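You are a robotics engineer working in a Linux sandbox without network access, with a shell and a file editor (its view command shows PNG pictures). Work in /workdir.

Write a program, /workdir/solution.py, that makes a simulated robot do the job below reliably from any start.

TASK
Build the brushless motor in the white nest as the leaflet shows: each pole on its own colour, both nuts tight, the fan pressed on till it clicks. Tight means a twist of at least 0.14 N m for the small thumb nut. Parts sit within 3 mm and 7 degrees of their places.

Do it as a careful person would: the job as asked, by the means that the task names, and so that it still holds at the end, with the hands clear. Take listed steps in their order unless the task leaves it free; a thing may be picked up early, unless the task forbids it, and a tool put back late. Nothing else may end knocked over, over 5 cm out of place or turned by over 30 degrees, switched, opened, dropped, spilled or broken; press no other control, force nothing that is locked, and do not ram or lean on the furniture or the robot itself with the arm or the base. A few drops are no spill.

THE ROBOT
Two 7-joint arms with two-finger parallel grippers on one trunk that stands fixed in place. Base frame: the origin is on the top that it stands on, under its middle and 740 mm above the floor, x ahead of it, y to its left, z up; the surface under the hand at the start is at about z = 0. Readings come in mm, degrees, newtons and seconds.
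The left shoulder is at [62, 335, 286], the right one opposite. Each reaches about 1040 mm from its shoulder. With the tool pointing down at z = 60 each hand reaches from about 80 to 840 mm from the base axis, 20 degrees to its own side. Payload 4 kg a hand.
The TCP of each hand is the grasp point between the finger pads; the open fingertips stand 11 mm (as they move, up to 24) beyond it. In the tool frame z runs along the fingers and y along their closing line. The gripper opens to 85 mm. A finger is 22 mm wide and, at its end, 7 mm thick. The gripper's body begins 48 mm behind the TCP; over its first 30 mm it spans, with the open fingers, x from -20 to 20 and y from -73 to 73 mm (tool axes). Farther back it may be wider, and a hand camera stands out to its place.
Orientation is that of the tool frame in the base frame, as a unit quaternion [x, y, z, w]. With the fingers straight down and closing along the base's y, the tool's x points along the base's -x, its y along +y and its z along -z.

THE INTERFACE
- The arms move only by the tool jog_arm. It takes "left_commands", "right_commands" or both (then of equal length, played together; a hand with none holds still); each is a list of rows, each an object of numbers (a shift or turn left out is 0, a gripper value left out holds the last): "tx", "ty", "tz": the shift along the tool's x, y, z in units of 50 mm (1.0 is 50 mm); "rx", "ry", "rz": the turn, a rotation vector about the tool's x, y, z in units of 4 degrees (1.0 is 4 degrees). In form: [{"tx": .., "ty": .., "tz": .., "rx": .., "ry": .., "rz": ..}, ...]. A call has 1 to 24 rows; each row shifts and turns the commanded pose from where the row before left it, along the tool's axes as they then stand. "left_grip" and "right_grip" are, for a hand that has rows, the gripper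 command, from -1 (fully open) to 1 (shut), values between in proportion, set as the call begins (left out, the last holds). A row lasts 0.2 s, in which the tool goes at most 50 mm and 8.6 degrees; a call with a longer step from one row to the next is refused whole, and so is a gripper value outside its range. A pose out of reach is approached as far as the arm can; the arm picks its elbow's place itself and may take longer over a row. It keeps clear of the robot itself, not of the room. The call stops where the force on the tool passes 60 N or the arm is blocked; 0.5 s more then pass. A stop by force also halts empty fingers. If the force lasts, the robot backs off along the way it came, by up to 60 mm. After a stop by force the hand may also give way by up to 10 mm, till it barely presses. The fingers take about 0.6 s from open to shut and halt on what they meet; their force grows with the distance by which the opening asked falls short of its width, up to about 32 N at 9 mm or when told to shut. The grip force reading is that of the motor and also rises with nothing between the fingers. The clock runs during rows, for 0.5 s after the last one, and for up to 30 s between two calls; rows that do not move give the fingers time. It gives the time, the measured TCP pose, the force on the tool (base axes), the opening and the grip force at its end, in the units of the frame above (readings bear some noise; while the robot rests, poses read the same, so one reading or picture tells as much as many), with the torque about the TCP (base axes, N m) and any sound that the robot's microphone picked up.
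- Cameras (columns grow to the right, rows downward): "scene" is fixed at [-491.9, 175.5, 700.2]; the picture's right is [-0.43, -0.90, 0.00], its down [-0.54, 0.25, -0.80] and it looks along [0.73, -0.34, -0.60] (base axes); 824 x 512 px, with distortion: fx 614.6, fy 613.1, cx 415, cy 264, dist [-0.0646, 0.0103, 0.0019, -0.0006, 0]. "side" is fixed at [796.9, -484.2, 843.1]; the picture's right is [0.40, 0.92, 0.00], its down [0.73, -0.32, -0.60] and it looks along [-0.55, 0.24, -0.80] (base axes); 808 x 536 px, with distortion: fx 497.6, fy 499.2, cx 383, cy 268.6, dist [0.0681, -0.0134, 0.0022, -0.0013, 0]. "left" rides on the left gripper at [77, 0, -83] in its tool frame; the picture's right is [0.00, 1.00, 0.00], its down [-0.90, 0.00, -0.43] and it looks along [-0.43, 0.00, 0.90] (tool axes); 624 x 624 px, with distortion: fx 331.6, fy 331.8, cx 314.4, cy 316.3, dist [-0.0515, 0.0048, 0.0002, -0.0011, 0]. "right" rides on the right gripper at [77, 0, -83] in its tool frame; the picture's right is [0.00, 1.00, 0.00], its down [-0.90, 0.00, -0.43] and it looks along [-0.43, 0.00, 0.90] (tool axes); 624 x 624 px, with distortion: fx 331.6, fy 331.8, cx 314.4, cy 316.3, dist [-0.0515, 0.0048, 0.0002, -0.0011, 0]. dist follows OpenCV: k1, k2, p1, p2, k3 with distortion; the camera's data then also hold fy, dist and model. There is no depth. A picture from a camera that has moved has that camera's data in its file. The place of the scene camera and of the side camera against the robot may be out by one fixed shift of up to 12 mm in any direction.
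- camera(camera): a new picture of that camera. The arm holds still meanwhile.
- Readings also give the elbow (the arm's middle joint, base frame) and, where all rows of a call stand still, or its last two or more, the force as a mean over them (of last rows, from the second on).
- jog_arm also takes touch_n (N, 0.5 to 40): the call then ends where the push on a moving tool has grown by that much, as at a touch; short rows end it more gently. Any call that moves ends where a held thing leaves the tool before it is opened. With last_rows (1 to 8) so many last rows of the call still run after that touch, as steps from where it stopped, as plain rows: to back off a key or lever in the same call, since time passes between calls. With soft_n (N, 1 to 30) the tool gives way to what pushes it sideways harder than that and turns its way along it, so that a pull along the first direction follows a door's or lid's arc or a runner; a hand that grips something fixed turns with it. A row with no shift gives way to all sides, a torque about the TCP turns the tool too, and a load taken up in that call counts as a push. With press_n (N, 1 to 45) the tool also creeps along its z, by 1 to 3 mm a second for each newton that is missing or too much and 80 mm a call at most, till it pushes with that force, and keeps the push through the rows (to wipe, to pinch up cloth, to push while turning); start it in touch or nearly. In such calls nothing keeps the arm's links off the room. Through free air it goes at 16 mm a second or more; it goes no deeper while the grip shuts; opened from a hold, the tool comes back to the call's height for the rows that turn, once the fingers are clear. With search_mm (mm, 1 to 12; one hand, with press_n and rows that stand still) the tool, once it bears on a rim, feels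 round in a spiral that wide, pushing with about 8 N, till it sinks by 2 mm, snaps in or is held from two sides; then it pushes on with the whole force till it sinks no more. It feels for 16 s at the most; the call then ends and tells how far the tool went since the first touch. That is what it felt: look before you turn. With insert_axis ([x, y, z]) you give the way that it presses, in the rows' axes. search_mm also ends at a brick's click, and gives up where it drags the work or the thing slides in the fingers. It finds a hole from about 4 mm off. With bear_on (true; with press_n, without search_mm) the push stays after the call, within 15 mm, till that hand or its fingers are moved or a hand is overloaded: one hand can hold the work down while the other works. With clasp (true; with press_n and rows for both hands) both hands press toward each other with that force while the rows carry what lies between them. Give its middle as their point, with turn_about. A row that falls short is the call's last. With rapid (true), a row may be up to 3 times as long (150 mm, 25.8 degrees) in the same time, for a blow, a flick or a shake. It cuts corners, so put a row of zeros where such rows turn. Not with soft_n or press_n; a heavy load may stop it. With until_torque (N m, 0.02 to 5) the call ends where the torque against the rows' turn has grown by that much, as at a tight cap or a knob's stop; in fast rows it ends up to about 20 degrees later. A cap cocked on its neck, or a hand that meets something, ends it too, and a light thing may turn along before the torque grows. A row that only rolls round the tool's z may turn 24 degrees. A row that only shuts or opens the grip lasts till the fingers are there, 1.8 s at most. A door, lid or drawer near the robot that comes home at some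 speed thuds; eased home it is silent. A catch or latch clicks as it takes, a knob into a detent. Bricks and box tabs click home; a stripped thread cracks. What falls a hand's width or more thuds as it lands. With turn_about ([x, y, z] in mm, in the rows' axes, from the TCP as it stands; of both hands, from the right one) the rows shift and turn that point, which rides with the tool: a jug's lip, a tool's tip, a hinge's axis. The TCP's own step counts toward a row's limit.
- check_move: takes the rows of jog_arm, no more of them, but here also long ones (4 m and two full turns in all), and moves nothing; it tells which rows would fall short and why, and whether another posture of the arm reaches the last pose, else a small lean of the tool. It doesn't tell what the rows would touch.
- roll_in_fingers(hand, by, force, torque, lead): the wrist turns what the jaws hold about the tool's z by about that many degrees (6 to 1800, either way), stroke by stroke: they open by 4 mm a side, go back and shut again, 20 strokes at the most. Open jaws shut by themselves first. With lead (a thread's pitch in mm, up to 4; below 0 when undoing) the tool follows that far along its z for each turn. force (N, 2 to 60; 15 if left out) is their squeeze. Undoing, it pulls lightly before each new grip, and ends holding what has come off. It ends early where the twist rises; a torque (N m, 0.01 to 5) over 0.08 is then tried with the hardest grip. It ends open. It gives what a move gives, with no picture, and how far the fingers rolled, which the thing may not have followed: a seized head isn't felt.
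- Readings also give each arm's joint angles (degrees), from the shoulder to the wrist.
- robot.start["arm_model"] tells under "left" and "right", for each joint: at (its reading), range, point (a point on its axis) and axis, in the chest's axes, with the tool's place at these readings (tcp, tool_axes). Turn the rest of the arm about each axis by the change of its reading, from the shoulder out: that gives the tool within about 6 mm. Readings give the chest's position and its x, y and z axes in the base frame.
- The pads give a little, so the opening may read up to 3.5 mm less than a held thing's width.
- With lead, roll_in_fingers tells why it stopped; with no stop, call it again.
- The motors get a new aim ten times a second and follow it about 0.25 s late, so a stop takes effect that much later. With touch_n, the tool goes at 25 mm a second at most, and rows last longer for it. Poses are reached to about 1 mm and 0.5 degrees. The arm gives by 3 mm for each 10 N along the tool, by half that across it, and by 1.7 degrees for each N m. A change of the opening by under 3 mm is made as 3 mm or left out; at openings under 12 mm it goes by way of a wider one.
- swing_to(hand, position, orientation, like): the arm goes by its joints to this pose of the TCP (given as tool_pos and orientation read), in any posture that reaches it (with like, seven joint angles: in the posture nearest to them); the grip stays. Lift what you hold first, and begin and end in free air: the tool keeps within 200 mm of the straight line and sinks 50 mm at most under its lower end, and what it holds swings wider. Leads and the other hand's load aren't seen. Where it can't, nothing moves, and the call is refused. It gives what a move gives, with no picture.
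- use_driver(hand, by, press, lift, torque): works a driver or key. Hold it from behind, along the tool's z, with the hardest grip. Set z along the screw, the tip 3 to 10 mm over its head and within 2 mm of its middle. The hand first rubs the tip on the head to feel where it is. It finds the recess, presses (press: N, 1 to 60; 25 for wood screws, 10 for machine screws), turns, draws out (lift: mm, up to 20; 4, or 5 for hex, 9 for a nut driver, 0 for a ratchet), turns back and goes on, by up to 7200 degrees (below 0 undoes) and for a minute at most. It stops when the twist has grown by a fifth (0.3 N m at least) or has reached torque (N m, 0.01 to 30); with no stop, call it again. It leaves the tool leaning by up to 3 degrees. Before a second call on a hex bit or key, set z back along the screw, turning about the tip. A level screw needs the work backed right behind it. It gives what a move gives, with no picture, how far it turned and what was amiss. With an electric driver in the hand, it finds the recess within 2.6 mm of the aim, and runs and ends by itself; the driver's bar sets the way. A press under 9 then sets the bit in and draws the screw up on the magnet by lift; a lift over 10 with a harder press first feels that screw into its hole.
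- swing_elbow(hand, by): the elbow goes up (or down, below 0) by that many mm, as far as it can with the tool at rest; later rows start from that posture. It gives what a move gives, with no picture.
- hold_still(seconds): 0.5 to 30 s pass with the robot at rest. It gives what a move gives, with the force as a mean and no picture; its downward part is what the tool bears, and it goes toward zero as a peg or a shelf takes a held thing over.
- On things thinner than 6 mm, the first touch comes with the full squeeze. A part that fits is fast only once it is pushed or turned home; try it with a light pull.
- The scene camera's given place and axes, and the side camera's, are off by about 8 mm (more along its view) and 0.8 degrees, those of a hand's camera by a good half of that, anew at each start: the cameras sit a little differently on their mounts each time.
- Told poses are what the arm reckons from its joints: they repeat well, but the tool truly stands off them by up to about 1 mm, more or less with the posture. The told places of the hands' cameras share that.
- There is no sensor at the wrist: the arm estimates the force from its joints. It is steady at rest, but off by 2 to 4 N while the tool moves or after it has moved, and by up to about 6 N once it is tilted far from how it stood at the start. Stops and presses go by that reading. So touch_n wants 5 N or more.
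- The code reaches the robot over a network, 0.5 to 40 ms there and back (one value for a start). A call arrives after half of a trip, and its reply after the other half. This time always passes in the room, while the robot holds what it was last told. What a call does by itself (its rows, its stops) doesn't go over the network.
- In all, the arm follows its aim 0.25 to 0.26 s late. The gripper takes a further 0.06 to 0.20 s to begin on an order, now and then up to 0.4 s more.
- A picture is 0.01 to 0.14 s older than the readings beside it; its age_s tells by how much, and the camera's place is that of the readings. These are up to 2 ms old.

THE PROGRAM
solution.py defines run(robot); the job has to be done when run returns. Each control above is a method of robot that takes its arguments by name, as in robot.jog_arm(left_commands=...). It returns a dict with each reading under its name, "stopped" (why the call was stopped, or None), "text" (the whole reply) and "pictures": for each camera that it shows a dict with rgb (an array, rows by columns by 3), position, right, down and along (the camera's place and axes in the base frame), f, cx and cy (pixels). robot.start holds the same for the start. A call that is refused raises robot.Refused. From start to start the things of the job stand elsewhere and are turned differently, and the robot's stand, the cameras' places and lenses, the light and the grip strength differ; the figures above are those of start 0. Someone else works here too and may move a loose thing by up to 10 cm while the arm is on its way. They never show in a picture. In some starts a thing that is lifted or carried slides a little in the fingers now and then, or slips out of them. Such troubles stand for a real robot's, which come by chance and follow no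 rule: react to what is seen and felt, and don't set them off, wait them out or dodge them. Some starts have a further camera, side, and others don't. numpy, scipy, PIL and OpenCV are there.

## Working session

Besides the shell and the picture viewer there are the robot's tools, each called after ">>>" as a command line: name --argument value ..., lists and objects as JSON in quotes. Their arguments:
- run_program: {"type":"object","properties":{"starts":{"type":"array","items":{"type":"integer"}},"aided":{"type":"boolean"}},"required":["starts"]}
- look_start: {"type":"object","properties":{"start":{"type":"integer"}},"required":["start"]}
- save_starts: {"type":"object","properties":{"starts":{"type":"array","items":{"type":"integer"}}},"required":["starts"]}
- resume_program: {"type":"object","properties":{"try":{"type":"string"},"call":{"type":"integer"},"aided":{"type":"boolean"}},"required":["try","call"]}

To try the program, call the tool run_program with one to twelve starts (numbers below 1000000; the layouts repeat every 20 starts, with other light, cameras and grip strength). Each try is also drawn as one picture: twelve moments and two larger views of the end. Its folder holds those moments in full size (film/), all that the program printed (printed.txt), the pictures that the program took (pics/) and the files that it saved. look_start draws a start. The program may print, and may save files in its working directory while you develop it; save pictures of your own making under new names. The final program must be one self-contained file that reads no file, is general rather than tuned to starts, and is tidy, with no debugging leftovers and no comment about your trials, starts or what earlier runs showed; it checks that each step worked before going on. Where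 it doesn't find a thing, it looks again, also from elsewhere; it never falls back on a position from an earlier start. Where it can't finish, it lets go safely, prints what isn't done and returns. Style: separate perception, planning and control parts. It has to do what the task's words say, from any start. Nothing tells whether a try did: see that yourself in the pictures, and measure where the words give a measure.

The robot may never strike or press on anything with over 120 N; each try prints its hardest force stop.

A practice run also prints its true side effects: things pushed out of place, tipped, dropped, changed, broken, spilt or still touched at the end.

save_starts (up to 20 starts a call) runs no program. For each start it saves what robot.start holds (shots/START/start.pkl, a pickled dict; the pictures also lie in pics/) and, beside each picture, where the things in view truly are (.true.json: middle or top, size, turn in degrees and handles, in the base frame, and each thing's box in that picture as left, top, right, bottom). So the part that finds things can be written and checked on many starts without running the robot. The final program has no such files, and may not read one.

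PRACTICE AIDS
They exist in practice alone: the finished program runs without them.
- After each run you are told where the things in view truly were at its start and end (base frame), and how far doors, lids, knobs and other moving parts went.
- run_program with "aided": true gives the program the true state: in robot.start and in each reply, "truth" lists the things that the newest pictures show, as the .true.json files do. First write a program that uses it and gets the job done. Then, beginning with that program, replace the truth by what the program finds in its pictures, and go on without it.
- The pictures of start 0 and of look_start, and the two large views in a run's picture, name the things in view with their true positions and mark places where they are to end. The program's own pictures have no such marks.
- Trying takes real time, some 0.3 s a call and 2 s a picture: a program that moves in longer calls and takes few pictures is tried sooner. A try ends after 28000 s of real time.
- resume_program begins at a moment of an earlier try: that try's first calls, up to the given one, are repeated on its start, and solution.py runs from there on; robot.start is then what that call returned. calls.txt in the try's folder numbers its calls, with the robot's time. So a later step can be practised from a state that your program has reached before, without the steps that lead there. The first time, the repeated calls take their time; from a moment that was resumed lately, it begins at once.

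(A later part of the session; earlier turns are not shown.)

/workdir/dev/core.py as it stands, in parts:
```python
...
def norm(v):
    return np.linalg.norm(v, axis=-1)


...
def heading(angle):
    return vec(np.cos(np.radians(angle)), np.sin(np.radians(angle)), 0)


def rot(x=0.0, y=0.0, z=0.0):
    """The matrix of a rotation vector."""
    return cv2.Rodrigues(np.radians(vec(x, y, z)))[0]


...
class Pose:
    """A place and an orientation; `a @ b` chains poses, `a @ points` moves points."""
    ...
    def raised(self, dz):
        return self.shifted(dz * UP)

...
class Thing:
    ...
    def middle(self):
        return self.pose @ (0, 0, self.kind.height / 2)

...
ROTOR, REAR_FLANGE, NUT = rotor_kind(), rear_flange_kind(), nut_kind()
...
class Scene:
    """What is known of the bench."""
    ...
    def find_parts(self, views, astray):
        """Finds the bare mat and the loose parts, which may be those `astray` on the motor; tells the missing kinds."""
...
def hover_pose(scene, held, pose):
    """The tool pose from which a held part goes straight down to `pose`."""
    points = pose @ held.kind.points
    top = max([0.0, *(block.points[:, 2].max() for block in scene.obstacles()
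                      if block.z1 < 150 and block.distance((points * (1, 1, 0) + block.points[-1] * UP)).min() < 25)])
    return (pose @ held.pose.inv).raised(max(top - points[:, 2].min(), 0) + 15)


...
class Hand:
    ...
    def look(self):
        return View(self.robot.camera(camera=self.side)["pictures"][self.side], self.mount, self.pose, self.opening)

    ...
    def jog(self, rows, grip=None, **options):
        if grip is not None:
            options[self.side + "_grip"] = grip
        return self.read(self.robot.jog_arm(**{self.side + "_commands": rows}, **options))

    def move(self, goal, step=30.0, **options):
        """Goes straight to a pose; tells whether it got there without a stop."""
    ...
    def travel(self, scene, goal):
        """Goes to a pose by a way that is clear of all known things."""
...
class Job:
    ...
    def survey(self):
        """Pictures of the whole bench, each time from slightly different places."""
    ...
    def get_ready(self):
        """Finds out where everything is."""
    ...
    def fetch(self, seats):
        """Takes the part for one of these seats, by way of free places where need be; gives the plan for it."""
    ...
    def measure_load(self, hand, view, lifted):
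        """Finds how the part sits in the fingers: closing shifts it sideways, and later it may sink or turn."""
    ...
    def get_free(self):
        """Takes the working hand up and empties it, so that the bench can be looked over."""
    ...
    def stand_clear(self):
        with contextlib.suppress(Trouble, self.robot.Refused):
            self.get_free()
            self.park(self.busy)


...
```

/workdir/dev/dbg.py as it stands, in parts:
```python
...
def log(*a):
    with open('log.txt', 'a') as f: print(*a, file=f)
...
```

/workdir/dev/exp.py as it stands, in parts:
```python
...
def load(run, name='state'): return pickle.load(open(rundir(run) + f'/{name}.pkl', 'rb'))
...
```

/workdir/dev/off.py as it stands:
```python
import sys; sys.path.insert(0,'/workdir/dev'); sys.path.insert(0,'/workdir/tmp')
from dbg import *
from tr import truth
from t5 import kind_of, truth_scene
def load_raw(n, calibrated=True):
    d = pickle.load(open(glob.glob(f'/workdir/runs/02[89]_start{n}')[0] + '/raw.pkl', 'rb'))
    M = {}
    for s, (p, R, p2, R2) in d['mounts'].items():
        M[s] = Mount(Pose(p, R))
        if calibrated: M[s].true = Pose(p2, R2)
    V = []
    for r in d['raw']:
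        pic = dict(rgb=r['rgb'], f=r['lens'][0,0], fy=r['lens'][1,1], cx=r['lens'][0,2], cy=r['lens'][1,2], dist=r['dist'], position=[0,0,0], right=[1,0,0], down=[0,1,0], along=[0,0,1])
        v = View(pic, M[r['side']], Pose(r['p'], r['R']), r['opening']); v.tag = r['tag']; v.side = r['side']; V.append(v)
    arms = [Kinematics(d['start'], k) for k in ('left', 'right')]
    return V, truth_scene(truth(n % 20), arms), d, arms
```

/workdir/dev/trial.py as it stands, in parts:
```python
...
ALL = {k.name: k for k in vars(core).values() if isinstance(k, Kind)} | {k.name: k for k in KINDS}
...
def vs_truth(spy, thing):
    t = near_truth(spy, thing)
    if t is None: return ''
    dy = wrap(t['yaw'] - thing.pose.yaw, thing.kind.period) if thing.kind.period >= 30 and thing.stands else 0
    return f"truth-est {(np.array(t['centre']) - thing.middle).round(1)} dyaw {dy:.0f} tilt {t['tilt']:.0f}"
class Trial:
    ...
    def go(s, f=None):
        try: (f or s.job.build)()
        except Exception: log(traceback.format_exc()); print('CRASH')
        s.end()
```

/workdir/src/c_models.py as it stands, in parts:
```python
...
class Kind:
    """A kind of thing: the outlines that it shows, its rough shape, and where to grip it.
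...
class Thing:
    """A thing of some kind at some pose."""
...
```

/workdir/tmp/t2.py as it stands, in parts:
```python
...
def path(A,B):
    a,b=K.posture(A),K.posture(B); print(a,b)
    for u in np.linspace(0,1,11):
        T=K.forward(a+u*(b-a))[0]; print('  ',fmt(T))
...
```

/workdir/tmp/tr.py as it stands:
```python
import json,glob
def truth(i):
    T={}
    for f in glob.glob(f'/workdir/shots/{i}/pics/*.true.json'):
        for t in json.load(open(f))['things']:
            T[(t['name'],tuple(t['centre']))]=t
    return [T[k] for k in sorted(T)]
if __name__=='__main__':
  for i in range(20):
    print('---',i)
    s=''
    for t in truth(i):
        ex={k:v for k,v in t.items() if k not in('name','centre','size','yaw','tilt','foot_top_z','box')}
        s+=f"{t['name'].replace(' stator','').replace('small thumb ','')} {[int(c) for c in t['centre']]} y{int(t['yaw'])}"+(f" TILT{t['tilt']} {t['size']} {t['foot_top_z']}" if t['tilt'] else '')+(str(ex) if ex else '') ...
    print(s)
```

View /workdir/tmp/a.png

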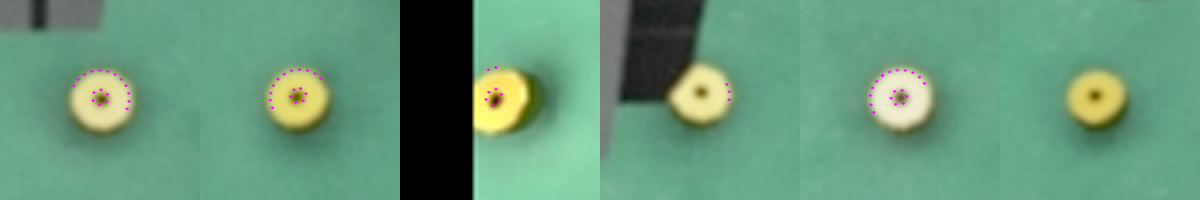

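```bash
cd /workdir && cat > tmp/w7.py <<'E'
import sys,time; sys.path.insert(0,'/workdir/dev')
from off import *
import core
V,ts,d,arms=load_raw(69); S=[v for v in V if v.tag=='survey']
sc=Scene(ts.shoulders); sc.nest,sc.leaflet=ts.nest,ts.leaflet
mc=core.match_colours
def spy(ev,k,*a):
    r=mc(ev,k,*a)
    if k is NUT: print([(round(s,2),p.p.round()) for s,p in r])
    return r
core.match_colours=spy
ft=core.fit_thing
def spy2(t,*a,**k):
    f=ft(t,*a,**k)
    if t.kind is NUT: print(t.middle.round(),f.score,f.length,f.pose.p.round())
    return f
core.fit_thing=spy2
sc.find_parts(S,[])
E
python3 tmp/w7.py
```

```text
[(np.float64(0.92), array([ 166., -270.,    0.])), (np.float64(0.61), array([310., 368.,   0.])), (np.float64(0.58), array([320., 332.,   0.])), (np.float64(0.58), array([-12., 630.,   0.])), (np.float64(0.57), array([584., 598.,   0.]))]
[(np.float64(0.81), array([ 171., -264.,   10.])), (np.float64(0.74), array([608., 638.,  10.])), (np.float64(0.64), array([304., 371.,  10.])), (np.float64(0.63), array([622., 605.,  10.])), (np.float64(0.63), array([ 186., -205.,   10.]))]
[ 166. -270.    6.] 0.90625 96.0 [ 165. -271.   -0.]
[310. 368.   6.] 0.22972972972972974 111.0 [308. 370.  -0.]
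[310. 368.   6.] 0.24 112.5 [310. 360.   0.]
[320. 332.   6.] 0.29523809523809524 157.5 [322. 327.  -0.]
[320. 332.   6.] 0.28431372549019607 153.0 [322. 327.  -0.]
[-12. 630.   6.] 0.0 40.5 [-12. 630.   0.]
[-12. 630.   6.] 0.0 40.5 [-12. 630.   0.]
[584. 598.   6.] 0.1702127659574468 70.5 [585. 593.  13.]
[584. 598.   6.] 0.1276595744680851 70.5 [586. 593.  13.]
[ 168. -270.   10.] 0.9 90.0 [ 165. -271.    0.]
[614. 640.  10.] 0.0 48.0 [614. 640.   0.]
[614. 640.  10.] 0.37142857142857144 52.5 [640. 654.  10.]
[308. 366.  10.] 0.55 120.0 [305. 376.  10.]
[616. 608.  10.] 0.16071428571428573 84.0 [618. 597.  10.]
[616. 608.  10.] 0.38461538461538464 58.5 [627. 611.  10.]
[ 180. -208.   10.] 0.44565217391304346 138.0 [ 177. -211.   10.]
[ 180. -208.   10.] 0.44565217391304346 138.0 [ 177. -211.   10.]
```

```bash
cd /workdir
cat > dev/drops.py <<'E'
"""Practice only: lets parts fall on purpose to test the recovery."""
from trial import *
ROUNDS = [['thumb nut', 'red pole', 'rotor'], ['bearing', 'connection ring', 'housing'], ['fan', 'rear flange', 'front flange'], ['thumb nut', 'blue pole', 'yellow pole']]
class Drops(Job):
    rounds = ROUNDS
    def seats_of(s, kind): return [seat for seats in s.steps for seat in seats if seat.kind is kind]
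    def drop(s, kind, rng):
        plan = s.fetch(s.seats_of(kind)); hand = plan.hand
        hover = hover_pose(s.scene, hand.load, plan.pose); a = hand.pose
        for _ in range(20):
            p = a.p + rng.uniform(0.1, 0.75) * (hover.p - a.p); p[2] = max(a.p[2] + 30, rng.uniform(90, 190))
            if norm(p[:2] - s.scene.nest.p[:2]) < 50: continue
            try: hand.travel(s.scene, Pose(p, rot(*(rng.uniform(0, 8) * heading(rng.uniform(0, 360)))) @ a.R)); break
            except NoWay: pass
        d = hover.p - a.p; d = (d / norm(d) * (1, 1, 0) * rng.uniform(3, 14)) @ hand.pose.R / 50
        hand.load = None; log('DROP', kind.name, hand.pose.p.round())
        hand.jog([dict(tx=d[0], ty=d[1], tz=d[2])] * 4 + [{}] * 4, grip=float(np.clip(1 - (hand.opening + 12) / 42.5, -1, 1)))
        hand.aim = hand.pose
        hand.move(hand.pose.raised(40))
    def truth_of(s, kind):
        key = kind.name.split()
        return [t for t in s.robot.truth if key[-1] in t['name'] and (key[-1] not in ('pole', 'flange') or key[0] in t['name'])]
    def resurvey(s):
        s.get_free(); s.scene.find_parts(s.survey(), [])
    def recover(s, kind, twins):
        for attempt in range(3):
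            if attempt: s.resurvey()
            for thing in s.scene.loose:
                if thing.kind is kind and any(norm(thing.middle - m) < 5 for m in twins): thing.kind = twin_kind(kind)
            log('FOUND', kind.name, [(t.middle.round().tolist(), round(t.pose.tilt)) for t in s.scene.loose if t.kind is kind], 'truth', [(t['centre'], t['tilt'], t['yaw']) for t in s.truth_of(kind)])
            try:
                plan = s.fetch(s.seats_of(kind)); h = plan.hand
                s.measure_load(h, h.look(), lifted=True); th = Thing(kind, h.pose @ h.load.pose)
                log('RECOVERED', kind.name, attempt, f'tilt {th.pose.tilt:.0f}', vs_truth(s.robot, th))
                s.get_free(); return
            except (Trouble, s.robot.Refused) as e: log('PRINT', s.robot.n, e)
            finally:
                for thing in s.scene.loose: thing.kind = ALL[thing.kind.name]
        log('FAILED', kind.name); s.resurvey()
    def build(s):
        rng = np.random.default_rng(int(abs(s.hands[0].pose.p.sum()) * 10))
        s.get_free(); s.get_ready()
        for names in s.rounds:
            dropped = []
            for name in names:
                kind = ALL[name]
                try:
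                    s.drop(kind, rng); dropped.append((kind, [t.middle for t in s.scene.loose if t.kind is kind]))
                except (Trouble, s.robot.Refused) as e: log('PRINT', s.robot.n, 'before drop', e); s.resurvey()
            s.resurvey()
            for kind, twins in dropped: s.recover(kind, twins)
        s.stand_clear()
def twin_kind(kind):
    k = Kind.__new__(Kind); k.__dict__.update(kind.__dict__); return k
E
cat > solution.py <<'E'
import sys
sys.path.insert(0, '/workdir/dev')
from drops import *
def run(robot):
    Trial(robot, cls=Drops).go()
E
python3 -c "
import sys; sys.path.insert(0,'dev'); import drops"
```

```text
(no output)
```

>>> run_program --starts '[161,163,164,169,171,177]' --aided true

```text
start 161: the simulator could not run this start; take another

start 163: the program ran to its end; ended at 4061 s after 1370 calls; force stops 0; side effects: none; picture: runs/039_start163/film.png
truly, at the start (base frame, mm): front flange middle [210.0, 193.0, 36.0], turned -128.0 degrees; red stator pole middle [232.0, -250.0, 18.0], turned 87.0 degrees; yellow stator pole middle [167.0, -21.0, 18.0], turned -141.0 degrees; blue stator pole middle [466.0, -104.0, 18.0], turned 166.0 degrees; red stator pole middle [256.0, -161.0, 8.0], turned 46.0 degrees; yellow stator pole middle [492.0, -17.0, 18.0], turned -84.0 degrees; blue stator pole middle [304.0, -342.0, 18.0], turned 43.0 degrees; magnet rotor middle [395.0, 175.0, 56.0], turned -90.0 degrees; connection ring middle [443.0, 460.0, 6.0], turned -59.0 degrees; stator housing middle [382.0, 289.0, 24.0], turned 30.0 degrees; rear bearing middle [246.0, -315.0, 4.0], turned -67.0 degrees; rear flange middle [471.0, -266.0, 5.0], turned 8.0 degrees; small thumb nut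 middle [150.0, -317.0, 7.0], turned 26.0 degrees; small thumb nut middle [426.0, -22.0, 7.0], turned 88.0 degrees; cooling fan middle [259.0, 332.0, 8.0], turned 140.0 degrees; leaflet middle [643.0, -6.0, 133.0], turned -92.0 degrees
truly, at the end (base frame, mm): front flange middle [350.0, -460.0, 36.0], turned -120.0 degrees; red stator pole middle [130.0, -120.0, 18.0], turned 0.0 degrees; yellow stator pole middle [194.0, 46.0, 6.0], turned -61.0 degrees; blue stator pole middle [450.0, -103.0, 18.0], turned 55.0 degrees; red stator pole middle [256.0, -161.0, 8.0], turned 46.0 degrees; yellow stator pole middle [492.0, -17.0, 18.0], turned -84.0 degrees; blue stator pole middle [304.0, -342.0, 18.0], turned 43.0 degrees; magnet rotor middle [70.0, 161.0, 11.0], turned 120.0 degrees; connection ring middle [272.0, 197.0, 6.0], turned 169.0 degrees; stator housing middle [90.0, 21.0, 28.0], turned -141.0 degrees; rear bearing middle [151.0, -219.0, 4.0], turned -83.0 degrees; rear flange middle [469.0, -299.0, 5.0], turned -60.0 degrees; small thumb nut middle [170.0, 140.0, 7.0], turned 36.0 degrees; small thumb nut middle [475.0, -421.0, 10.0], turned -98.0 degrees; cooling fan middle [430.0, 60.0, 8.0], turned 83.0 degrees; leaflet middle [643.0, -6.0, 133.0], turned -92.0 degrees
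CRASH

start 164: the simulator could not run this start; take another

start 169: the program ran to its end; ended at 4595 s after 1380 calls; force stops 0; side effects: none; picture: runs/039_start169/film.png
truly, at the start (base frame, mm): front flange middle [315.0, 349.0, 36.0], turned 18.0 degrees; red stator pole middle [227.0, -133.0, 18.0], turned -91.0 degrees; yellow stator pole middle [368.0, -309.0, 22.0], turned -40.0 degrees; blue stator pole middle [436.0, -49.0, 18.0], turned -49.0 degrees; red stator pole middle [389.0, -110.0, 18.0], turned -38.0 degrees; yellow stator pole middle [179.0, -203.0, 18.0], turned 47.0 degrees; blue stator pole middle [383.0, -53.0, 18.0], turned -159.0 degrees; magnet rotor middle [395.0, 75.0, 56.0], turned -90.0 degrees; connection ring middle [312.0, 215.0, 6.0], turned -99.0 degrees; stator housing middle [163.0, -14.0, 24.0], turned 106.0 degrees; rear bearing middle [246.0, 163.0, 4.0], turned -178.0 degrees; rear flange middle [558.0, -313.0, 5.0], turned -71.0 degrees; small thumb nut middle [199.0, -362.0, 7.0], turned 86.0 degrees; small thumb nut middle [164.0, -271.0, 7.0], turned -76.0 degrees; cooling fan middle [412.0, 300.0, 8.0], turned 68.0 degrees; leaflet middle [610.0, 77.0, 133.0], turned -96.0 degrees
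truly, at the end (base frame, mm):

start 171: the program did not end by itself; ended at 2246 s after 923 calls; force stops 0; side effects: none; picture: runs/039_start171/film.png
truly, at the start (base frame, mm): front flange middle [225.0, 163.0, 36.0], turned 63.0 degrees; red stator pole middle [257.0, -32.0, 6.0], turned 168.0 degrees; yellow stator pole middle [451.0, 206.0, 18.0], turned -18.0 degrees; blue stator pole middle [464.0, 40.0, 18.0], turned -112.0 degrees; red stator pole middle [428.0, -7.0, 18.0], turned 138.0 degrees; yellow stator pole middle [407.0, 48.0, 18.0], turned -35.0 degrees; blue stator pole middle [133.0, 35.0, 18.0], turned -66.0 degrees; magnet rotor middle [395.0, 175.0, 56.0], turned -90.0 degrees; connection ring middle [391.0, 340.0, 6.0], turned -46.0 degrees; stator housing middle [170.0, 333.0, 24.0], turned -79.0 degrees; rear bearing middle [312.0, 182.0, 4.0], turned -61.0 degrees; rear flange middle [437.0, -288.0, 5.0], turned -123.0 degrees; small thumb nut middle [105.0, -208.0, 7.0], turned -100.0 degrees; small thumb nut middle [399.0, -119.0, 7.0], turned 29.0 degrees; cooling fan middle [289.0, 265.0, 8.0], turned 57.0 degrees; leaflet middle [625.0, -49.0, 133.0], turned -90.0 degrees
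truly, at the end (base frame, mm): front flange middle [221.0, 166.0, 36.0], turned 53.0 degrees; red stator pole middle [257.0, -32.0, 6.0], turned 168.0 degrees; yellow stator pole middle [451.0, 206.0, 18.0], turned -18.0 degrees; blue stator pole middle [464.0, 40.0, 18.0], turned -112.0 degrees; red stator pole middle [450.0, -100.0, 18.0], turned 151.0 degrees; yellow stator pole middle [416.0, 27.0, 6.0], turned 176.0 degrees; blue stator pole middle [133.0, 35.0, 18.0], turned -66.0 degrees; magnet rotor middle [292.0, 157.0, 12.0], turned 115.0 degrees; connection ring middle [347.0, 169.0, 6.0], turned -34.0 degrees; stator housing middle [459.0, 253.0, 24.0], turned -9.0 degrees; rear bearing middle [519.0, 77.0, 11.0], turned 0.0 degrees; rear flange middle [381.0, -239.0, 7.0], turned -87.0 degrees; small thumb nut middle [105.0, -208.0, 7.0], turned -100.0 degrees; small thumb nut middle [170.0, -100.0, 7.0], turned 7.0 degrees; cooling fan middle [290.0, 130.0, 18.0], turned 41.0 degrees

start 177: the simulator could not run this start; take another
```

```bash
cd /workdir; ls runs | tail -7; dmesg 2>/dev/null | tail -3; free -m; for d in runs/039*; do echo "== $d"; grep -E "^(DROP|FOUND|RECOV|FAILED|PRINT|END|Trace|  File|.*Error)" $d/log.txt | cut -c1-200; done
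```

```text
038_start159
039_start161
039_start163
039_start164
039_start169
039_start171
039_start177
               total        used        free      shared  buff/cache   available
Mem:            3984         344        3074          13         805        3640
Swap:              0           0           0
== runs/039_start161
DROP thumb nut [256. -92. 147.]
DROP red pole [234. -58. 118.]
DROP rotor [355.  22. 178.]
FOUND thumb nut [([35.0, -155.0, 10.0], 90)] truth [([292.0, -447.0, 7.0], 0, 172.0), ([38.0, -153.0, 10.0], 90, -45.0)]
RECOVERED thumb nut 0 tilt 0 truth-est [-0.   0.6 -0.6] dyaw 0 tilt 0
FOUND red pole [([179.0, -52.0, 6.0], 90)] truth [([377.0, -349.0, 18.0], 0, 121.0), ([179.0, -52.0, 6.0], 90, 119.0)]
PRINT 227 the red pole is not where it was
FOUND red pole [([206.0, -96.0, 6.0], 90)] truth [([377.0, -349.0, 18.0], 0, 121.0), ([206.0, -96.0, 6.0], 90, 117.0)]
PRINT 289 the red pole slipped out of the fingers
FOUND red pole [([121.0, -115.0, 6.0], 90)] truth [([377.0, -349.0, 18.0], 0, 121.0), ([122.0, -115.0, 6.0], 90, 154.0)]
RECOVERED red pole 2 tilt 0 truth-est [-0.2  0.1 -0.4] dyaw -1 tilt 1
FOUND rotor [([444.0, -111.0, 12.0], 90)] truth [([443.0, -110.0, 11.0], 90, -58.0)]
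PRINT 385 no rotor was found that a hand can take
FOUND rotor [([444.0, -110.0, 12.0], 90)] truth [([443.0, -110.0, 11.0], 90, -58.0)]
PRINT 425 no rotor was found that a hand can take
FOUND rotor [([444.0, -110.0, 12.0], 90)] truth [([443.0, -110.0, 11.0], 90, -58.0)]
PRINT 464 no rotor was found that a hand can take
FAILED rotor
DROP bearing [437. -55.  97.]
DROP connection ring [324. 213. 183.]
DROP housing [193. 208. 120.]
FOUND bearing [([430.0, -88.0, 3.0], 0)] truth [([438.0, -55.0, 74.0], 4, 129.0)]
RECOVERED bearing 0 tilt 0 truth-est [ 0.1 -0.7  0.6] dyaw 0 tilt 180
FOUND connection ring [([264.0, 98.0, 4.0], 0)] truth [([264.0, 98.0, 6.0], 180, 88.0), ([150.0, -60.0, 4.0], 180, -152.0)]
PRINT 617 no connection ring was found that a hand can take
FOUND connection ring [([264.0, 98.0, 4.0], 0)] truth [([264.0, 98.0, 6.0], 180, 88.0), ([150.0, -60.0, 4.0], 180, -152.0)]
PRINT 658 no connection ring was found that a hand can take
FOUND connection ring [([264.0, 99.0, 4.0], 0)] truth [([264.0, 98.0, 6.0], 180, 88.0), ([150.0, -60.0, 4.0], 180, -152.0)]
PRINT 729 the connection ring would not come into a good grip
FAILED connection ring
FOUND housing [([212.0, 249.0, 28.0], 90)] truth [([211.0, 249.0, 28.0], 90, 141.0)]
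RECOVERED housing 0 tilt 0 truth-est [ 0.3  0.4 -0.4] dyaw 0 tilt 0
DROP fan [246.   9. 128.]
DROP rear flange [ 447. -286.  161.]
DROP front flange [162.  84. 112.]
FOUND fan [] truth [([161.0, 86.0, 8.0], 173, 176.0)]
PRINT 901 no fan was found that a hand can take
FOUND fan [] truth [([161.0, 86.0, 8.0], 173, 176.0)]
PRINT 941 no fan was found that a hand can take
FOUND fan [] truth [([161.0, 86.0, 8.0], 173, 176.0)]
PRINT 979 no fan was found that a hand can take
FAILED fan
FOUND rear flange [([443.0, -281.0, 5.0], 0)] truth [([442.0, -281.0, 5.0], 0, -118.0)]
RECOVERED rear flange 0 tilt 0 truth-est [-0.3 -0.5 -0.3] dyaw -1 tilt 0
PRINT 1032 the rear flange slipped out of the fingers
FOUND rear flange [([438.0, -279.0, 5.0], 0)] truth [([438.0, -279.0, 5.0], 0, -119.0)]
RECOVERED rear flange 1 tilt 0 truth-est [-0.4  0.2  0. ] dyaw -0 tilt 0
FOUND front flange [] truth [([179.0, 40.0, 43.0], 18, 23.0)]
PRINT 1095 no front flange was found that a hand can take
FOUND front flange [] truth [([179.0, 40.0, 43.0], 18, 23.0)]
PRINT 1133 no front flange was found that a hand can take
== runs/039_start163
DROP thumb nut [352.  -1. 172.]
DROP red pole [263. -85. 147.]
DROP rotor [330.  92. 173.]
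FOUND thumb nut [([544.0, -434.0, 10.0], 90)] truth [([150.0, -317.0, 7.0], 0, 26.0), ([542.0, -435.0, 10.0], 90, 86.0)]
PRINT 168 the thumb nut slipped out of the fingers
FOUND thumb nut [([476.0, -420.0, 10.0], 90)] truth [([150.0, -317.0, 7.0], 0, 26.0), ([475.0, -421.0, 10.0], 90, -98.0)]
PRINT 246 the thumb nut would not come into a good grip
FOUND thumb nut [([479.0, -421.0, 10.0], 90)] truth [([150.0, -317.0, 7.0], 0, 26.0), ([475.0, -421.0, 10.0], 90, -98.0)]
PRINT 326 the thumb nut would not come into a good grip
FAILED thumb nut
FOUND red pole [([247.0, -51.0, 6.0], 90)] truth [([248.0, -50.0, 6.0], 90, -151.0), ([256.0, -161.0, 8.0], 98, 46.0)]
PRINT 381 the red pole slipped out of the fingers
FOUND red pole [([143.0, 280.0, 6.0], 90)] truth [([143.0, 280.0, 6.0], 90, -53.0), ([256.0, -161.0, 8.0], 98, 46.0)]
RECOVERED red pole 1 tilt 0 truth-est [-0.6 -0.  -0.5] dyaw 0 tilt 1
FOUND rotor [([343.0, 171.0, 12.0], 90)] truth [([343.0, 171.0, 11.0], 90, 32.0)]
RECOVERED rotor 0 tilt 90 truth-est [ 0.7 -0.5  1.1] dyaw 0 tilt 90
DROP bearing [ 258. -236.  124.]
DROP connection ring [344. 176. 121.]
DROP housing [323. 116. 183.]
FOUND bearing [([245.0, -242.0, 3.0], 0)] truth [([245.0, -243.0, 4.0], 0, -50.0)]
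RECOVERED bearing 0 tilt 0 truth-est [0.1 0.6 0.7] dyaw 0 tilt 0
FOUND connection ring [([271.0, 196.0, 5.0], 0)] truth [([271.0, 196.0, 6.0], 180, 168.0), ([151.0, -219.0, 4.0], 0, -83.0)]
PRINT 679 the connection ring would not come into a good grip
FOUND connection ring [([270.0, 196.0, 5.0], 0)] truth [([271.0, 196.0, 6.0], 180, 168.0), ([151.0, -219.0, 4.0], 0, -83.0)]
PRINT 757 the connection ring would not come into a good grip
FOUND connection ring [([271.0, 195.0, 5.0], 0)] truth [([271.0, 196.0, 6.0], 180, 168.0), ([151.0, -219.0, 4.0], 0, -83.0)]
PRINT 804 no connection ring was found that a hand can take
FAILED connection ring
FOUND housing [([89.0, 21.0, 28.0], 90)] truth [([90.0, 21.0, 28.0], 90, -141.0)]
PRINT 844 no housing was found that a hand can take
FOUND housing [([89.0, 21.0, 27.0], 90)] truth [([90.0, 21.0, 28.0], 90, -141.0)]
PRINT 883 no housing was found that a hand can take
FOUND housing [([89.0, 21.0, 28.0], 90)] truth [([90.0, 21.0, 28.0], 90, -141.0)]
PRINT 921 no housing was found that a hand can take
FAILED housing
DROP fan [266. 280. 175.]
DROP rear flange [363. -68. 133.]
DROP front flange [244. 139.  94.]
FOUND fan [([260.0, 274.0, 8.0], 0)] truth [([259.0, 274.0, 8.0], 0, 128.0)]
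RECOVERED fan 0 tilt 0 truth-est [ 0.3  0.6 -0.2] dyaw 0 tilt 0
PRINT 1059 the fan slipped out of the fingers
FOUND fan [([225.0, 282.0, 8.0], 0)] truth [([225.0, 282.0, 8.0], 0, 121.0)]
RECOVERED fan 1 tilt 0 truth-est [-0.1  0.2 -0. ] dyaw 0 tilt 0
FOUND rear flange [([398.0, -64.0, 6.0], 0)] truth [([397.0, -63.0, 7.0], 3, 8.0)]
RECOVERED rear flange 0 tilt 0 truth-est [-1.3  0.1 -1.6] dyaw 0 tilt 3
FOUND front flange [([239.0, 146.0, 37.0], 0)] truth [([239.0, 146.0, 36.0], 0, -96.0)]
RECOVERED front flange 0 tilt 0 truth-est [-0.3 -0.3  0.1] dyaw -0 tilt 0
DROP thumb nut [186. -75. 101.]
DROP blue pole [386. -17. 148.]
DROP yellow pole [201.  -0. 171.]
FOUND thumb nut [([189.0, -72.0, 7.0], 0)] truth [([189.0, -72.0, 7.0], 0, 9.0), ([475.0, -421.0, 10.0], 90, -98.0)]
RECOVERED thumb nut 0 tilt 0 truth-est [-0.   0.3 -0.5] dyaw 0 tilt 0
FOUND blue pole [([369.0, 17.0, 6.0], 90)] truth [([369.0, 17.0, 6.0], 90, -169.0), ([304.0, -342.0, 18.0], 0, 43.0)]
PRINT 1366 the blue pole would not come into a good grip
Traceback (most recent call last):
  File "/workdir/dev/trial.py", line 102, in go
  File "/workdir/dev/drops.py", line 51, in build
  File "/workdir/dev/drops.py", line 27, in recover
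  File "/workdir/dev/drops.py", line 24, in resurvey
  File "/workdir/dev/core.py", line 1666, in survey
  File "/workdir/dev/core.py", line 1645, in look_from
  File "/workdir/dev/core.py", line 1641, in use
  File "/workdir/dev/core.py", line 1636, in park
  File "/workdir/dev/core.py", line 1544, in travel
END 1370 t4061 real 7790
== runs/039_start164
DROP thumb nut [269.  92.  98.]
DROP red pole [323. -73. 121.]
DROP rotor [341. 104. 173.]
FOUND thumb nut [([236.0, 116.0, 7.0], 0)] truth [([236.0, 116.0, 7.0], 0, -7.0), ([177.0, -61.0, 7.0], 0, 111.0)]
PRINT 149 no thumb nut was found that a hand can take
FOUND thumb nut [([236.0, 116.0, 7.0], 0)] truth [([236.0, 116.0, 7.0], 0, -7.0), ([177.0, -61.0, 7.0], 0, 111.0)]
PRINT 189 no thumb nut was found that a hand can take
FOUND thumb nut [([236.0, 116.0, 7.0], 0)] truth [([236.0, 116.0, 7.0], 0, -7.0), ([177.0, -61.0, 7.0], 0, 111.0)]
PRINT 227 no thumb nut was found that a hand can take
FAILED thumb nut
FOUND red pole [([322.0, -115.0, 10.0], 90)] truth [([244.0, -134.0, 6.0], 90, 78.0), ([321.0, -114.0, 10.0], 90, 109.0)]
RECOVERED red pole 0 tilt 0 truth-est [-0.   0.1  0.2] dyaw 1 tilt 1
FOUND rotor [([378.0, 66.0, 12.0], 90)] truth [([377.0, 66.0, 12.0], 93, -128.0)]
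RECOVERED rotor 0 tilt 90 truth-est [-0.5  0.3 -0.9] dyaw 0 tilt 93
DROP bearing [367.  41. 172.]
DROP connection ring [273. 108. 188.]
DROP housing [362. 353. 147.]
FOUND bearing [] truth [([402.0, -13.0, 11.0], 113, -97.0)]
PRINT 446 no bearing was found that a hand can take
FOUND bearing [] truth [([402.0, -13.0, 11.0], 113, -97.0)]
PRINT 484 no bearing was found that a hand can take
FOUND bearing [([403.0, -13.0, 4.0], 0)] truth [([402.0, -13.0, 11.0], 113, -97.0)]
PRINT 524 no bearing was found that a hand can take
FAILED bearing
FOUND connection ring [([311.0, 212.0, 7.0], 0)] truth [([311.0, 212.0, 6.0], 0, -120.0), ([402.0, -13.0, 11.0], 113, -97.0)]
RECOVERED connection ring 0 tilt 0 truth-est [-0.6  0.6 -1.1] dyaw -0 tilt 0
FOUND housing [([384.0, 534.0, 27.0], 90)] truth [([384.0, 532.0, 28.0], 90, 101.0)]
RECOVERED housing 0 tilt 0 truth-est [-0.5 -0.6 -0.3] dyaw 0 tilt 0
DROP fan [235.  73. 155.]
DROP rear flange [ 280. -178.  132.]
DROP front flange [413. 294. 105.]
FOUND fan [([196.0, 76.0, 8.0], 180)] truth [([196.0, 76.0, 8.0], 180, 106.0)]
PRINT 773 the fan would not come into a good grip
FOUND fan [([196.0, 76.0, 8.0], 180)] truth [([196.0, 76.0, 8.0], 180, 106.0)]
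PRINT 845 the fan would not come into a good grip
FOUND fan [([196.0, 76.0, 8.0], 180)] truth [([196.0, 76.0, 8.0], 180, 106.0)]
== runs/039_start169
DROP thumb nut [ 432. -190.   99.]
DROP red pole [342. -84. 110.]
DROP rotor [353.  20. 174.]
FOUND thumb nut [([463.0, -181.0, 10.0], 90)] truth [([461.0, -181.0, 10.0], 90, 106.0), ([164.0, -271.0, 7.0], 0, -76.0)]
PRINT 176 the thumb nut is not where it was
FOUND thumb nut [([395.0, -209.0, 10.0], 90)] truth [([395.0, -209.0, 10.0], 90, -65.0), ([164.0, -271.0, 7.0], 0, -76.0)]
PRINT 247 the thumb nut would not come into a good grip
FOUND thumb nut [([396.0, -210.0, 10.0], 90)] truth [([395.0, -209.0, 10.0], 90, -65.0), ([164.0, -271.0, 7.0], 0, -76.0)]
PRINT 318 the thumb nut would not come into a good grip
FAILED thumb nut
FOUND red pole [([343.0, -85.0, 27.0], 0)] truth [([227.0, -133.0, 18.0], 0, -91.0), ([342.0, -84.0, 28.0], 0, -33.0)]
RECOVERED red pole 0 tilt 0 truth-est [-0.2 -1.1  0.1] dyaw 1 tilt 1
FOUND rotor [([334.0, 77.0, 12.0], 90)] truth [([334.0, 77.0, 11.0], 90, -165.0)]
RECOVERED rotor 0 tilt 90 truth-est [ 0.2  0.1 -0.3] dyaw 0 tilt 90
DROP bearing [278.  36. 120.]
DROP connection ring [309. 161. 160.]
DROP housing [177. -17. 131.]
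FOUND bearing [([257.0, 55.0, 4.0], 0)] truth [([257.0, 56.0, 4.0], 180, -158.0)]
RECOVERED bearing 0 tilt 0 truth-est [-0.3  0.2  0.3] dyaw 0 tilt 180
FOUND connection ring [([288.0, 182.0, 5.0], 0)] truth [([288.0, 183.0, 6.0], 180, 165.0), ([410.0, 180.0, 4.0], 180, -128.0)]
PRINT 547 the connection ring would not come into a good grip
FOUND connection ring [([288.0, 182.0, 5.0], 0)] truth [([288.0, 183.0, 6.0], 180, 165.0), ([410.0, 180.0, 4.0], 180, -128.0)]
PRINT 620 the connection ring would not come into a good grip
FOUND connection ring [([289.0, 182.0, 5.0], 0)] truth [([288.0, 183.0, 6.0], 180, 165.0), ([410.0, 180.0, 4.0], 180, -128.0)]
PRINT 709 the connection ring would not come into a good grip
FAILED connection ring
FOUND housing [([176.0, -21.0, 28.0], 90)] truth [([177.0, -20.0, 28.0], 90, 126.0)]
RECOVERED housing 0 tilt 0 truth-est [-34.2 -99.4  -9.9] dyaw 0 tilt 90
DROP fan [342.  82. 164.]
DROP rear flange [ 370. -122.   94.]
DROP front flange [251.   4. 133.]
FOUND fan [([353.0, 109.0, 8.0], 180)] truth [([412.0, 300.0, 8.0], 0, 68.0)]
PRINT 904 no fan was found that a hand can take
FOUND fan [([353.0, 109.0, 8.0], 180)] truth [([412.0, 300.0, 8.0], 0, 68.0)]
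PRINT 976 the fan would not come into a good grip
FOUND fan [([353.0, 108.0, 8.0], 180)] truth [([412.0, 300.0, 8.0], 0, 68.0)]
PRINT 1036 no fan was found that a hand can take
FAILED fan
FOUND rear flange [([392.0, -120.0, 5.0], 0)] truth [([558.0, -313.0, 5.0], 0, -71.0)]
RECOVERED rear flange 0 tilt 0 truth-est [ 167.1 -194.5  -14.8] dyaw -2 tilt 0
FOUND front flange [([160.0, 125.0, 37.0], 0)] truth [([315.0, 349.0, 36.0], 0, 18.0)]
RECOVERED front flange 0 tilt 0 truth-est [156.8 222.8 -14.5] dyaw 86 tilt 0
DROP thumb nut [ 138. -142.  138.]
DROP blue pole [382. -56. 113.]
DROP yellow pole [ 244. -132.  107.]
FOUND thumb nut [([113.0, -26.0, 7.0], 0)] truth [([395.0, -209.0, 10.0], 90, -65.0), ([164.0, -271.0, 7.0], 0, -76.0)]
RECOVERED thumb nut 0 tilt 0 truth-est [  -5.6 -370.9  -12.6] dyaw 0 tilt 0
FOUND blue pole [([407.0, -44.0, 6.0], 90), ([392.0, -101.0, 6.0], 90)] truth [([436.0, -49.0, 18.0], 0, -49.0), ([383.0, -53.0, 18.0], 0, -159.0)]
RECOVERED blue pole 0 tilt 0 truth-est [-14.7 331.  -14.5] dyaw 41 tilt 0
FOUND yellow pole [([285.0, -138.0, 6.0], 90)] truth [([368.0, -309.0, 22.0], 0, -40.0), ([179.0, -203.0, 18.0], 0, 47.0)]
RECOVERED yellow pole 0 tilt 0 truth-est [ 113.6 -341.7  -14.2] dyaw -109 tilt 0
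END 1380 t4595 real 9249
== runs/039_start171
DROP thumb nut [372. -82. 104.]
DROP red pole [394.  10. 164.]
DROP rotor [364. 134. 174.]
FOUND thumb nut [([369.0, -79.0, 10.0], 0)] truth [([105.0, -208.0, 7.0], 0, -100.0), ([369.0, -79.0, 11.0], 0, 35.0)]
RECOVERED thumb nut 0 tilt 0 truth-est [-0.7 -1.1  1.1] dyaw 0 tilt 0
FOUND red pole [([385.0, -22.0, 6.0], 90)] truth [([257.0, -32.0, 6.0], 90, 168.0), ([385.0, -22.0, 6.0], 90, 78.0)]
RECOVERED red pole 0 tilt 0 truth-est [0.1 0.2 0.6] dyaw 1 tilt 0
FOUND rotor [] truth [([294.0, 142.0, 11.0], 90, -85.0)]
PRINT 221 no rotor was found that a hand can take
FOUND rotor [] truth [([294.0, 142.0, 11.0], 90, -85.0)]
PRINT 261 no rotor was found that a hand can take
FOUND rotor [] truth [([294.0, 142.0, 11.0], 90, -85.0)]
PRINT 299 no rotor was found that a hand can take
FAILED rotor
DROP bearing [308. 140. 144.]
DROP connection ring [330. 146. 137.]
DROP housing [231.  86. 112.]
FOUND bearing [] truth [([519.0, 77.0, 11.0], 90, 0.0)]
PRINT 448 no bearing was found that a hand can take
FOUND bearing [] truth [([519.0, 77.0, 11.0], 90, 0.0)]
PRINT 486 no bearing was found that a hand can take
FOUND bearing [] truth [([519.0, 77.0, 11.0], 90, 0.0)]
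PRINT 526 no bearing was found that a hand can take
FAILED bearing
FOUND connection ring [([344.0, 164.0, 6.0], 0)] truth [([344.0, 164.0, 10.0], 20, -35.0), ([519.0, 77.0, 11.0], 90, 0.0)]
PRINT 567 the connection ring is not where it was
FOUND connection ring [([344.0, 164.0, 6.0], 0)] truth [([344.0, 164.0, 10.0], 20, -35.0), ([519.0, 77.0, 11.0], 90, 0.0)]
PRINT 610 the connection ring is not where it was
FOUND connection ring [([345.0, 164.0, 6.0], 0)] truth [([344.0, 164.0, 10.0], 20, -35.0), ([519.0, 77.0, 11.0], 90, 0.0)]
PRINT 652 the connection ring is not where it was
FAILED connection ring
FOUND housing [([219.0, 83.0, 28.0], 90)] truth [([219.0, 83.0, 28.0], 90, 177.0)]
PRINT 690 no housing was found that a hand can take
FOUND housing [([219.0, 83.0, 28.0], 90)] truth [([219.0, 83.0, 28.0], 90, 177.0)]
PRINT 730 no housing was found that a hand can take
FOUND housing [([219.0, 83.0, 28.0], 90)] truth [([219.0, 83.0, 28.0], 90, 177.0)]
PRINT 819 the housing is not where it was
FAILED housing
DROP fan [296. 126. 119.]
DROP rear flange [ 421. -244.  147.]
PRINT 896 before drop the fingers did not close on the front flange
== runs/039_start177
PRINT 83 before drop the thumb nut slipped out of the fingers
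DROP red pole [197.  24. 151.]
DROP rotor [312. 181. 173.]
FOUND red pole [([193.0, -9.0, 6.0], 90)] truth [([193.0, -9.0, 6.0], 90, 172.0), ([160.0, 146.0, 18.0], 0, -115.0)]
RECOVERED red pole 0 tilt 0 truth-est [-0.8  0.1  0.3] dyaw 0 tilt 0
FOUND rotor [([361.0, 86.0, 11.0], 90)] truth [([360.0, 85.0, 11.0], 90, -159.0)]
PRINT 262 no rotor was found that a hand can take
FOUND rotor [([361.0, 85.0, 11.0], 90)] truth [([360.0, 85.0, 11.0], 90, -159.0)]
PRINT 301 no rotor was found that a hand can take
FOUND rotor [([361.0, 85.0, 11.0], 90)] truth [([360.0, 85.0, 11.0], 90, -159.0)]
PRINT 340 no rotor was found that a hand can take
FAILED rotor
DROP bearing [233. -78. 128.]
DROP connection ring [265. 353. 115.]
DROP housing [267. 230. 133.]
FOUND bearing [([126.0, -23.0, 4.0], 0)] truth [([125.0, -23.0, 4.0], 0, -39.0)]
RECOVERED bearing 0 tilt 0 truth-est [-0.6 -0.5 -0.1] dyaw 0 tilt 0
PRINT 478 the bearing slipped out of the fingers
FOUND bearing [([149.0, -57.0, 3.0], 0)] truth [([149.0, -57.0, 4.0], 180, -165.0)]
RECOVERED bearing 1 tilt 0 truth-est [-0.4 -0.   0.9] dyaw 0 tilt 180
PRINT 531 the bearing slipped out of the fingers
FOUND bearing [([150.0, -57.0, 3.0], 0)] truth [([149.0, -57.0, 18.0], 180, -165.0)]
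PRINT 573 the bearing is not where it was
FAILED bearing
FOUND connection ring [([185.0, 319.0, 4.0], 0)] truth [([185.0, 319.0, 6.0], 180, -13.0), ([149.0, -57.0, 18.0], 180, -165.0)]
PRINT 660 the connection ring would not come into a good grip
FOUND connection ring [([185.0, 319.0, 4.0], 0)] truth [([185.0, 319.0, 6.0], 180, -13.0), ([149.0, -57.0, 18.0], 180, -165.0)]
PRINT 746 the connection ring would not come into a good grip
FOUND connection ring [([185.0, 319.0, 4.0], 0)] truth [([185.0, 319.0, 6.0], 180, -13.0), ([149.0, -57.0, 18.0], 180, -165.0)]
PRINT 848 the connection ring would not come into a good grip
FAILED connection ring
FOUND housing [([260.0, 344.0, 24.0], 0)] truth [([260.0, 343.0, 24.0], 180, 2.0)]
RECOVERED housing 0 tilt 0 truth-est [ -0.2  -0.2 -13.8] dyaw 0 tilt 180
DROP fan [304. 192.  91.]
DROP rear flange [340. -23. 177.]
DROP front flange [311. 327.  98.]
FOUND fan [([297.0, 197.0, 8.0], 0)] truth [([386.0, 329.0, 8.0], 0, -161.0)]
RECOVERED fan 0 tilt 0 truth-est [ 89.1 131.2 -13.5] dyaw 0 tilt 0
FOUND rear flange [([367.0, -13.0, 5.0], 0)] truth [([385.0, -85.0, 5.0], 0, -90.0)]
PRINT 1075 the rear flange would not come into a good grip
```

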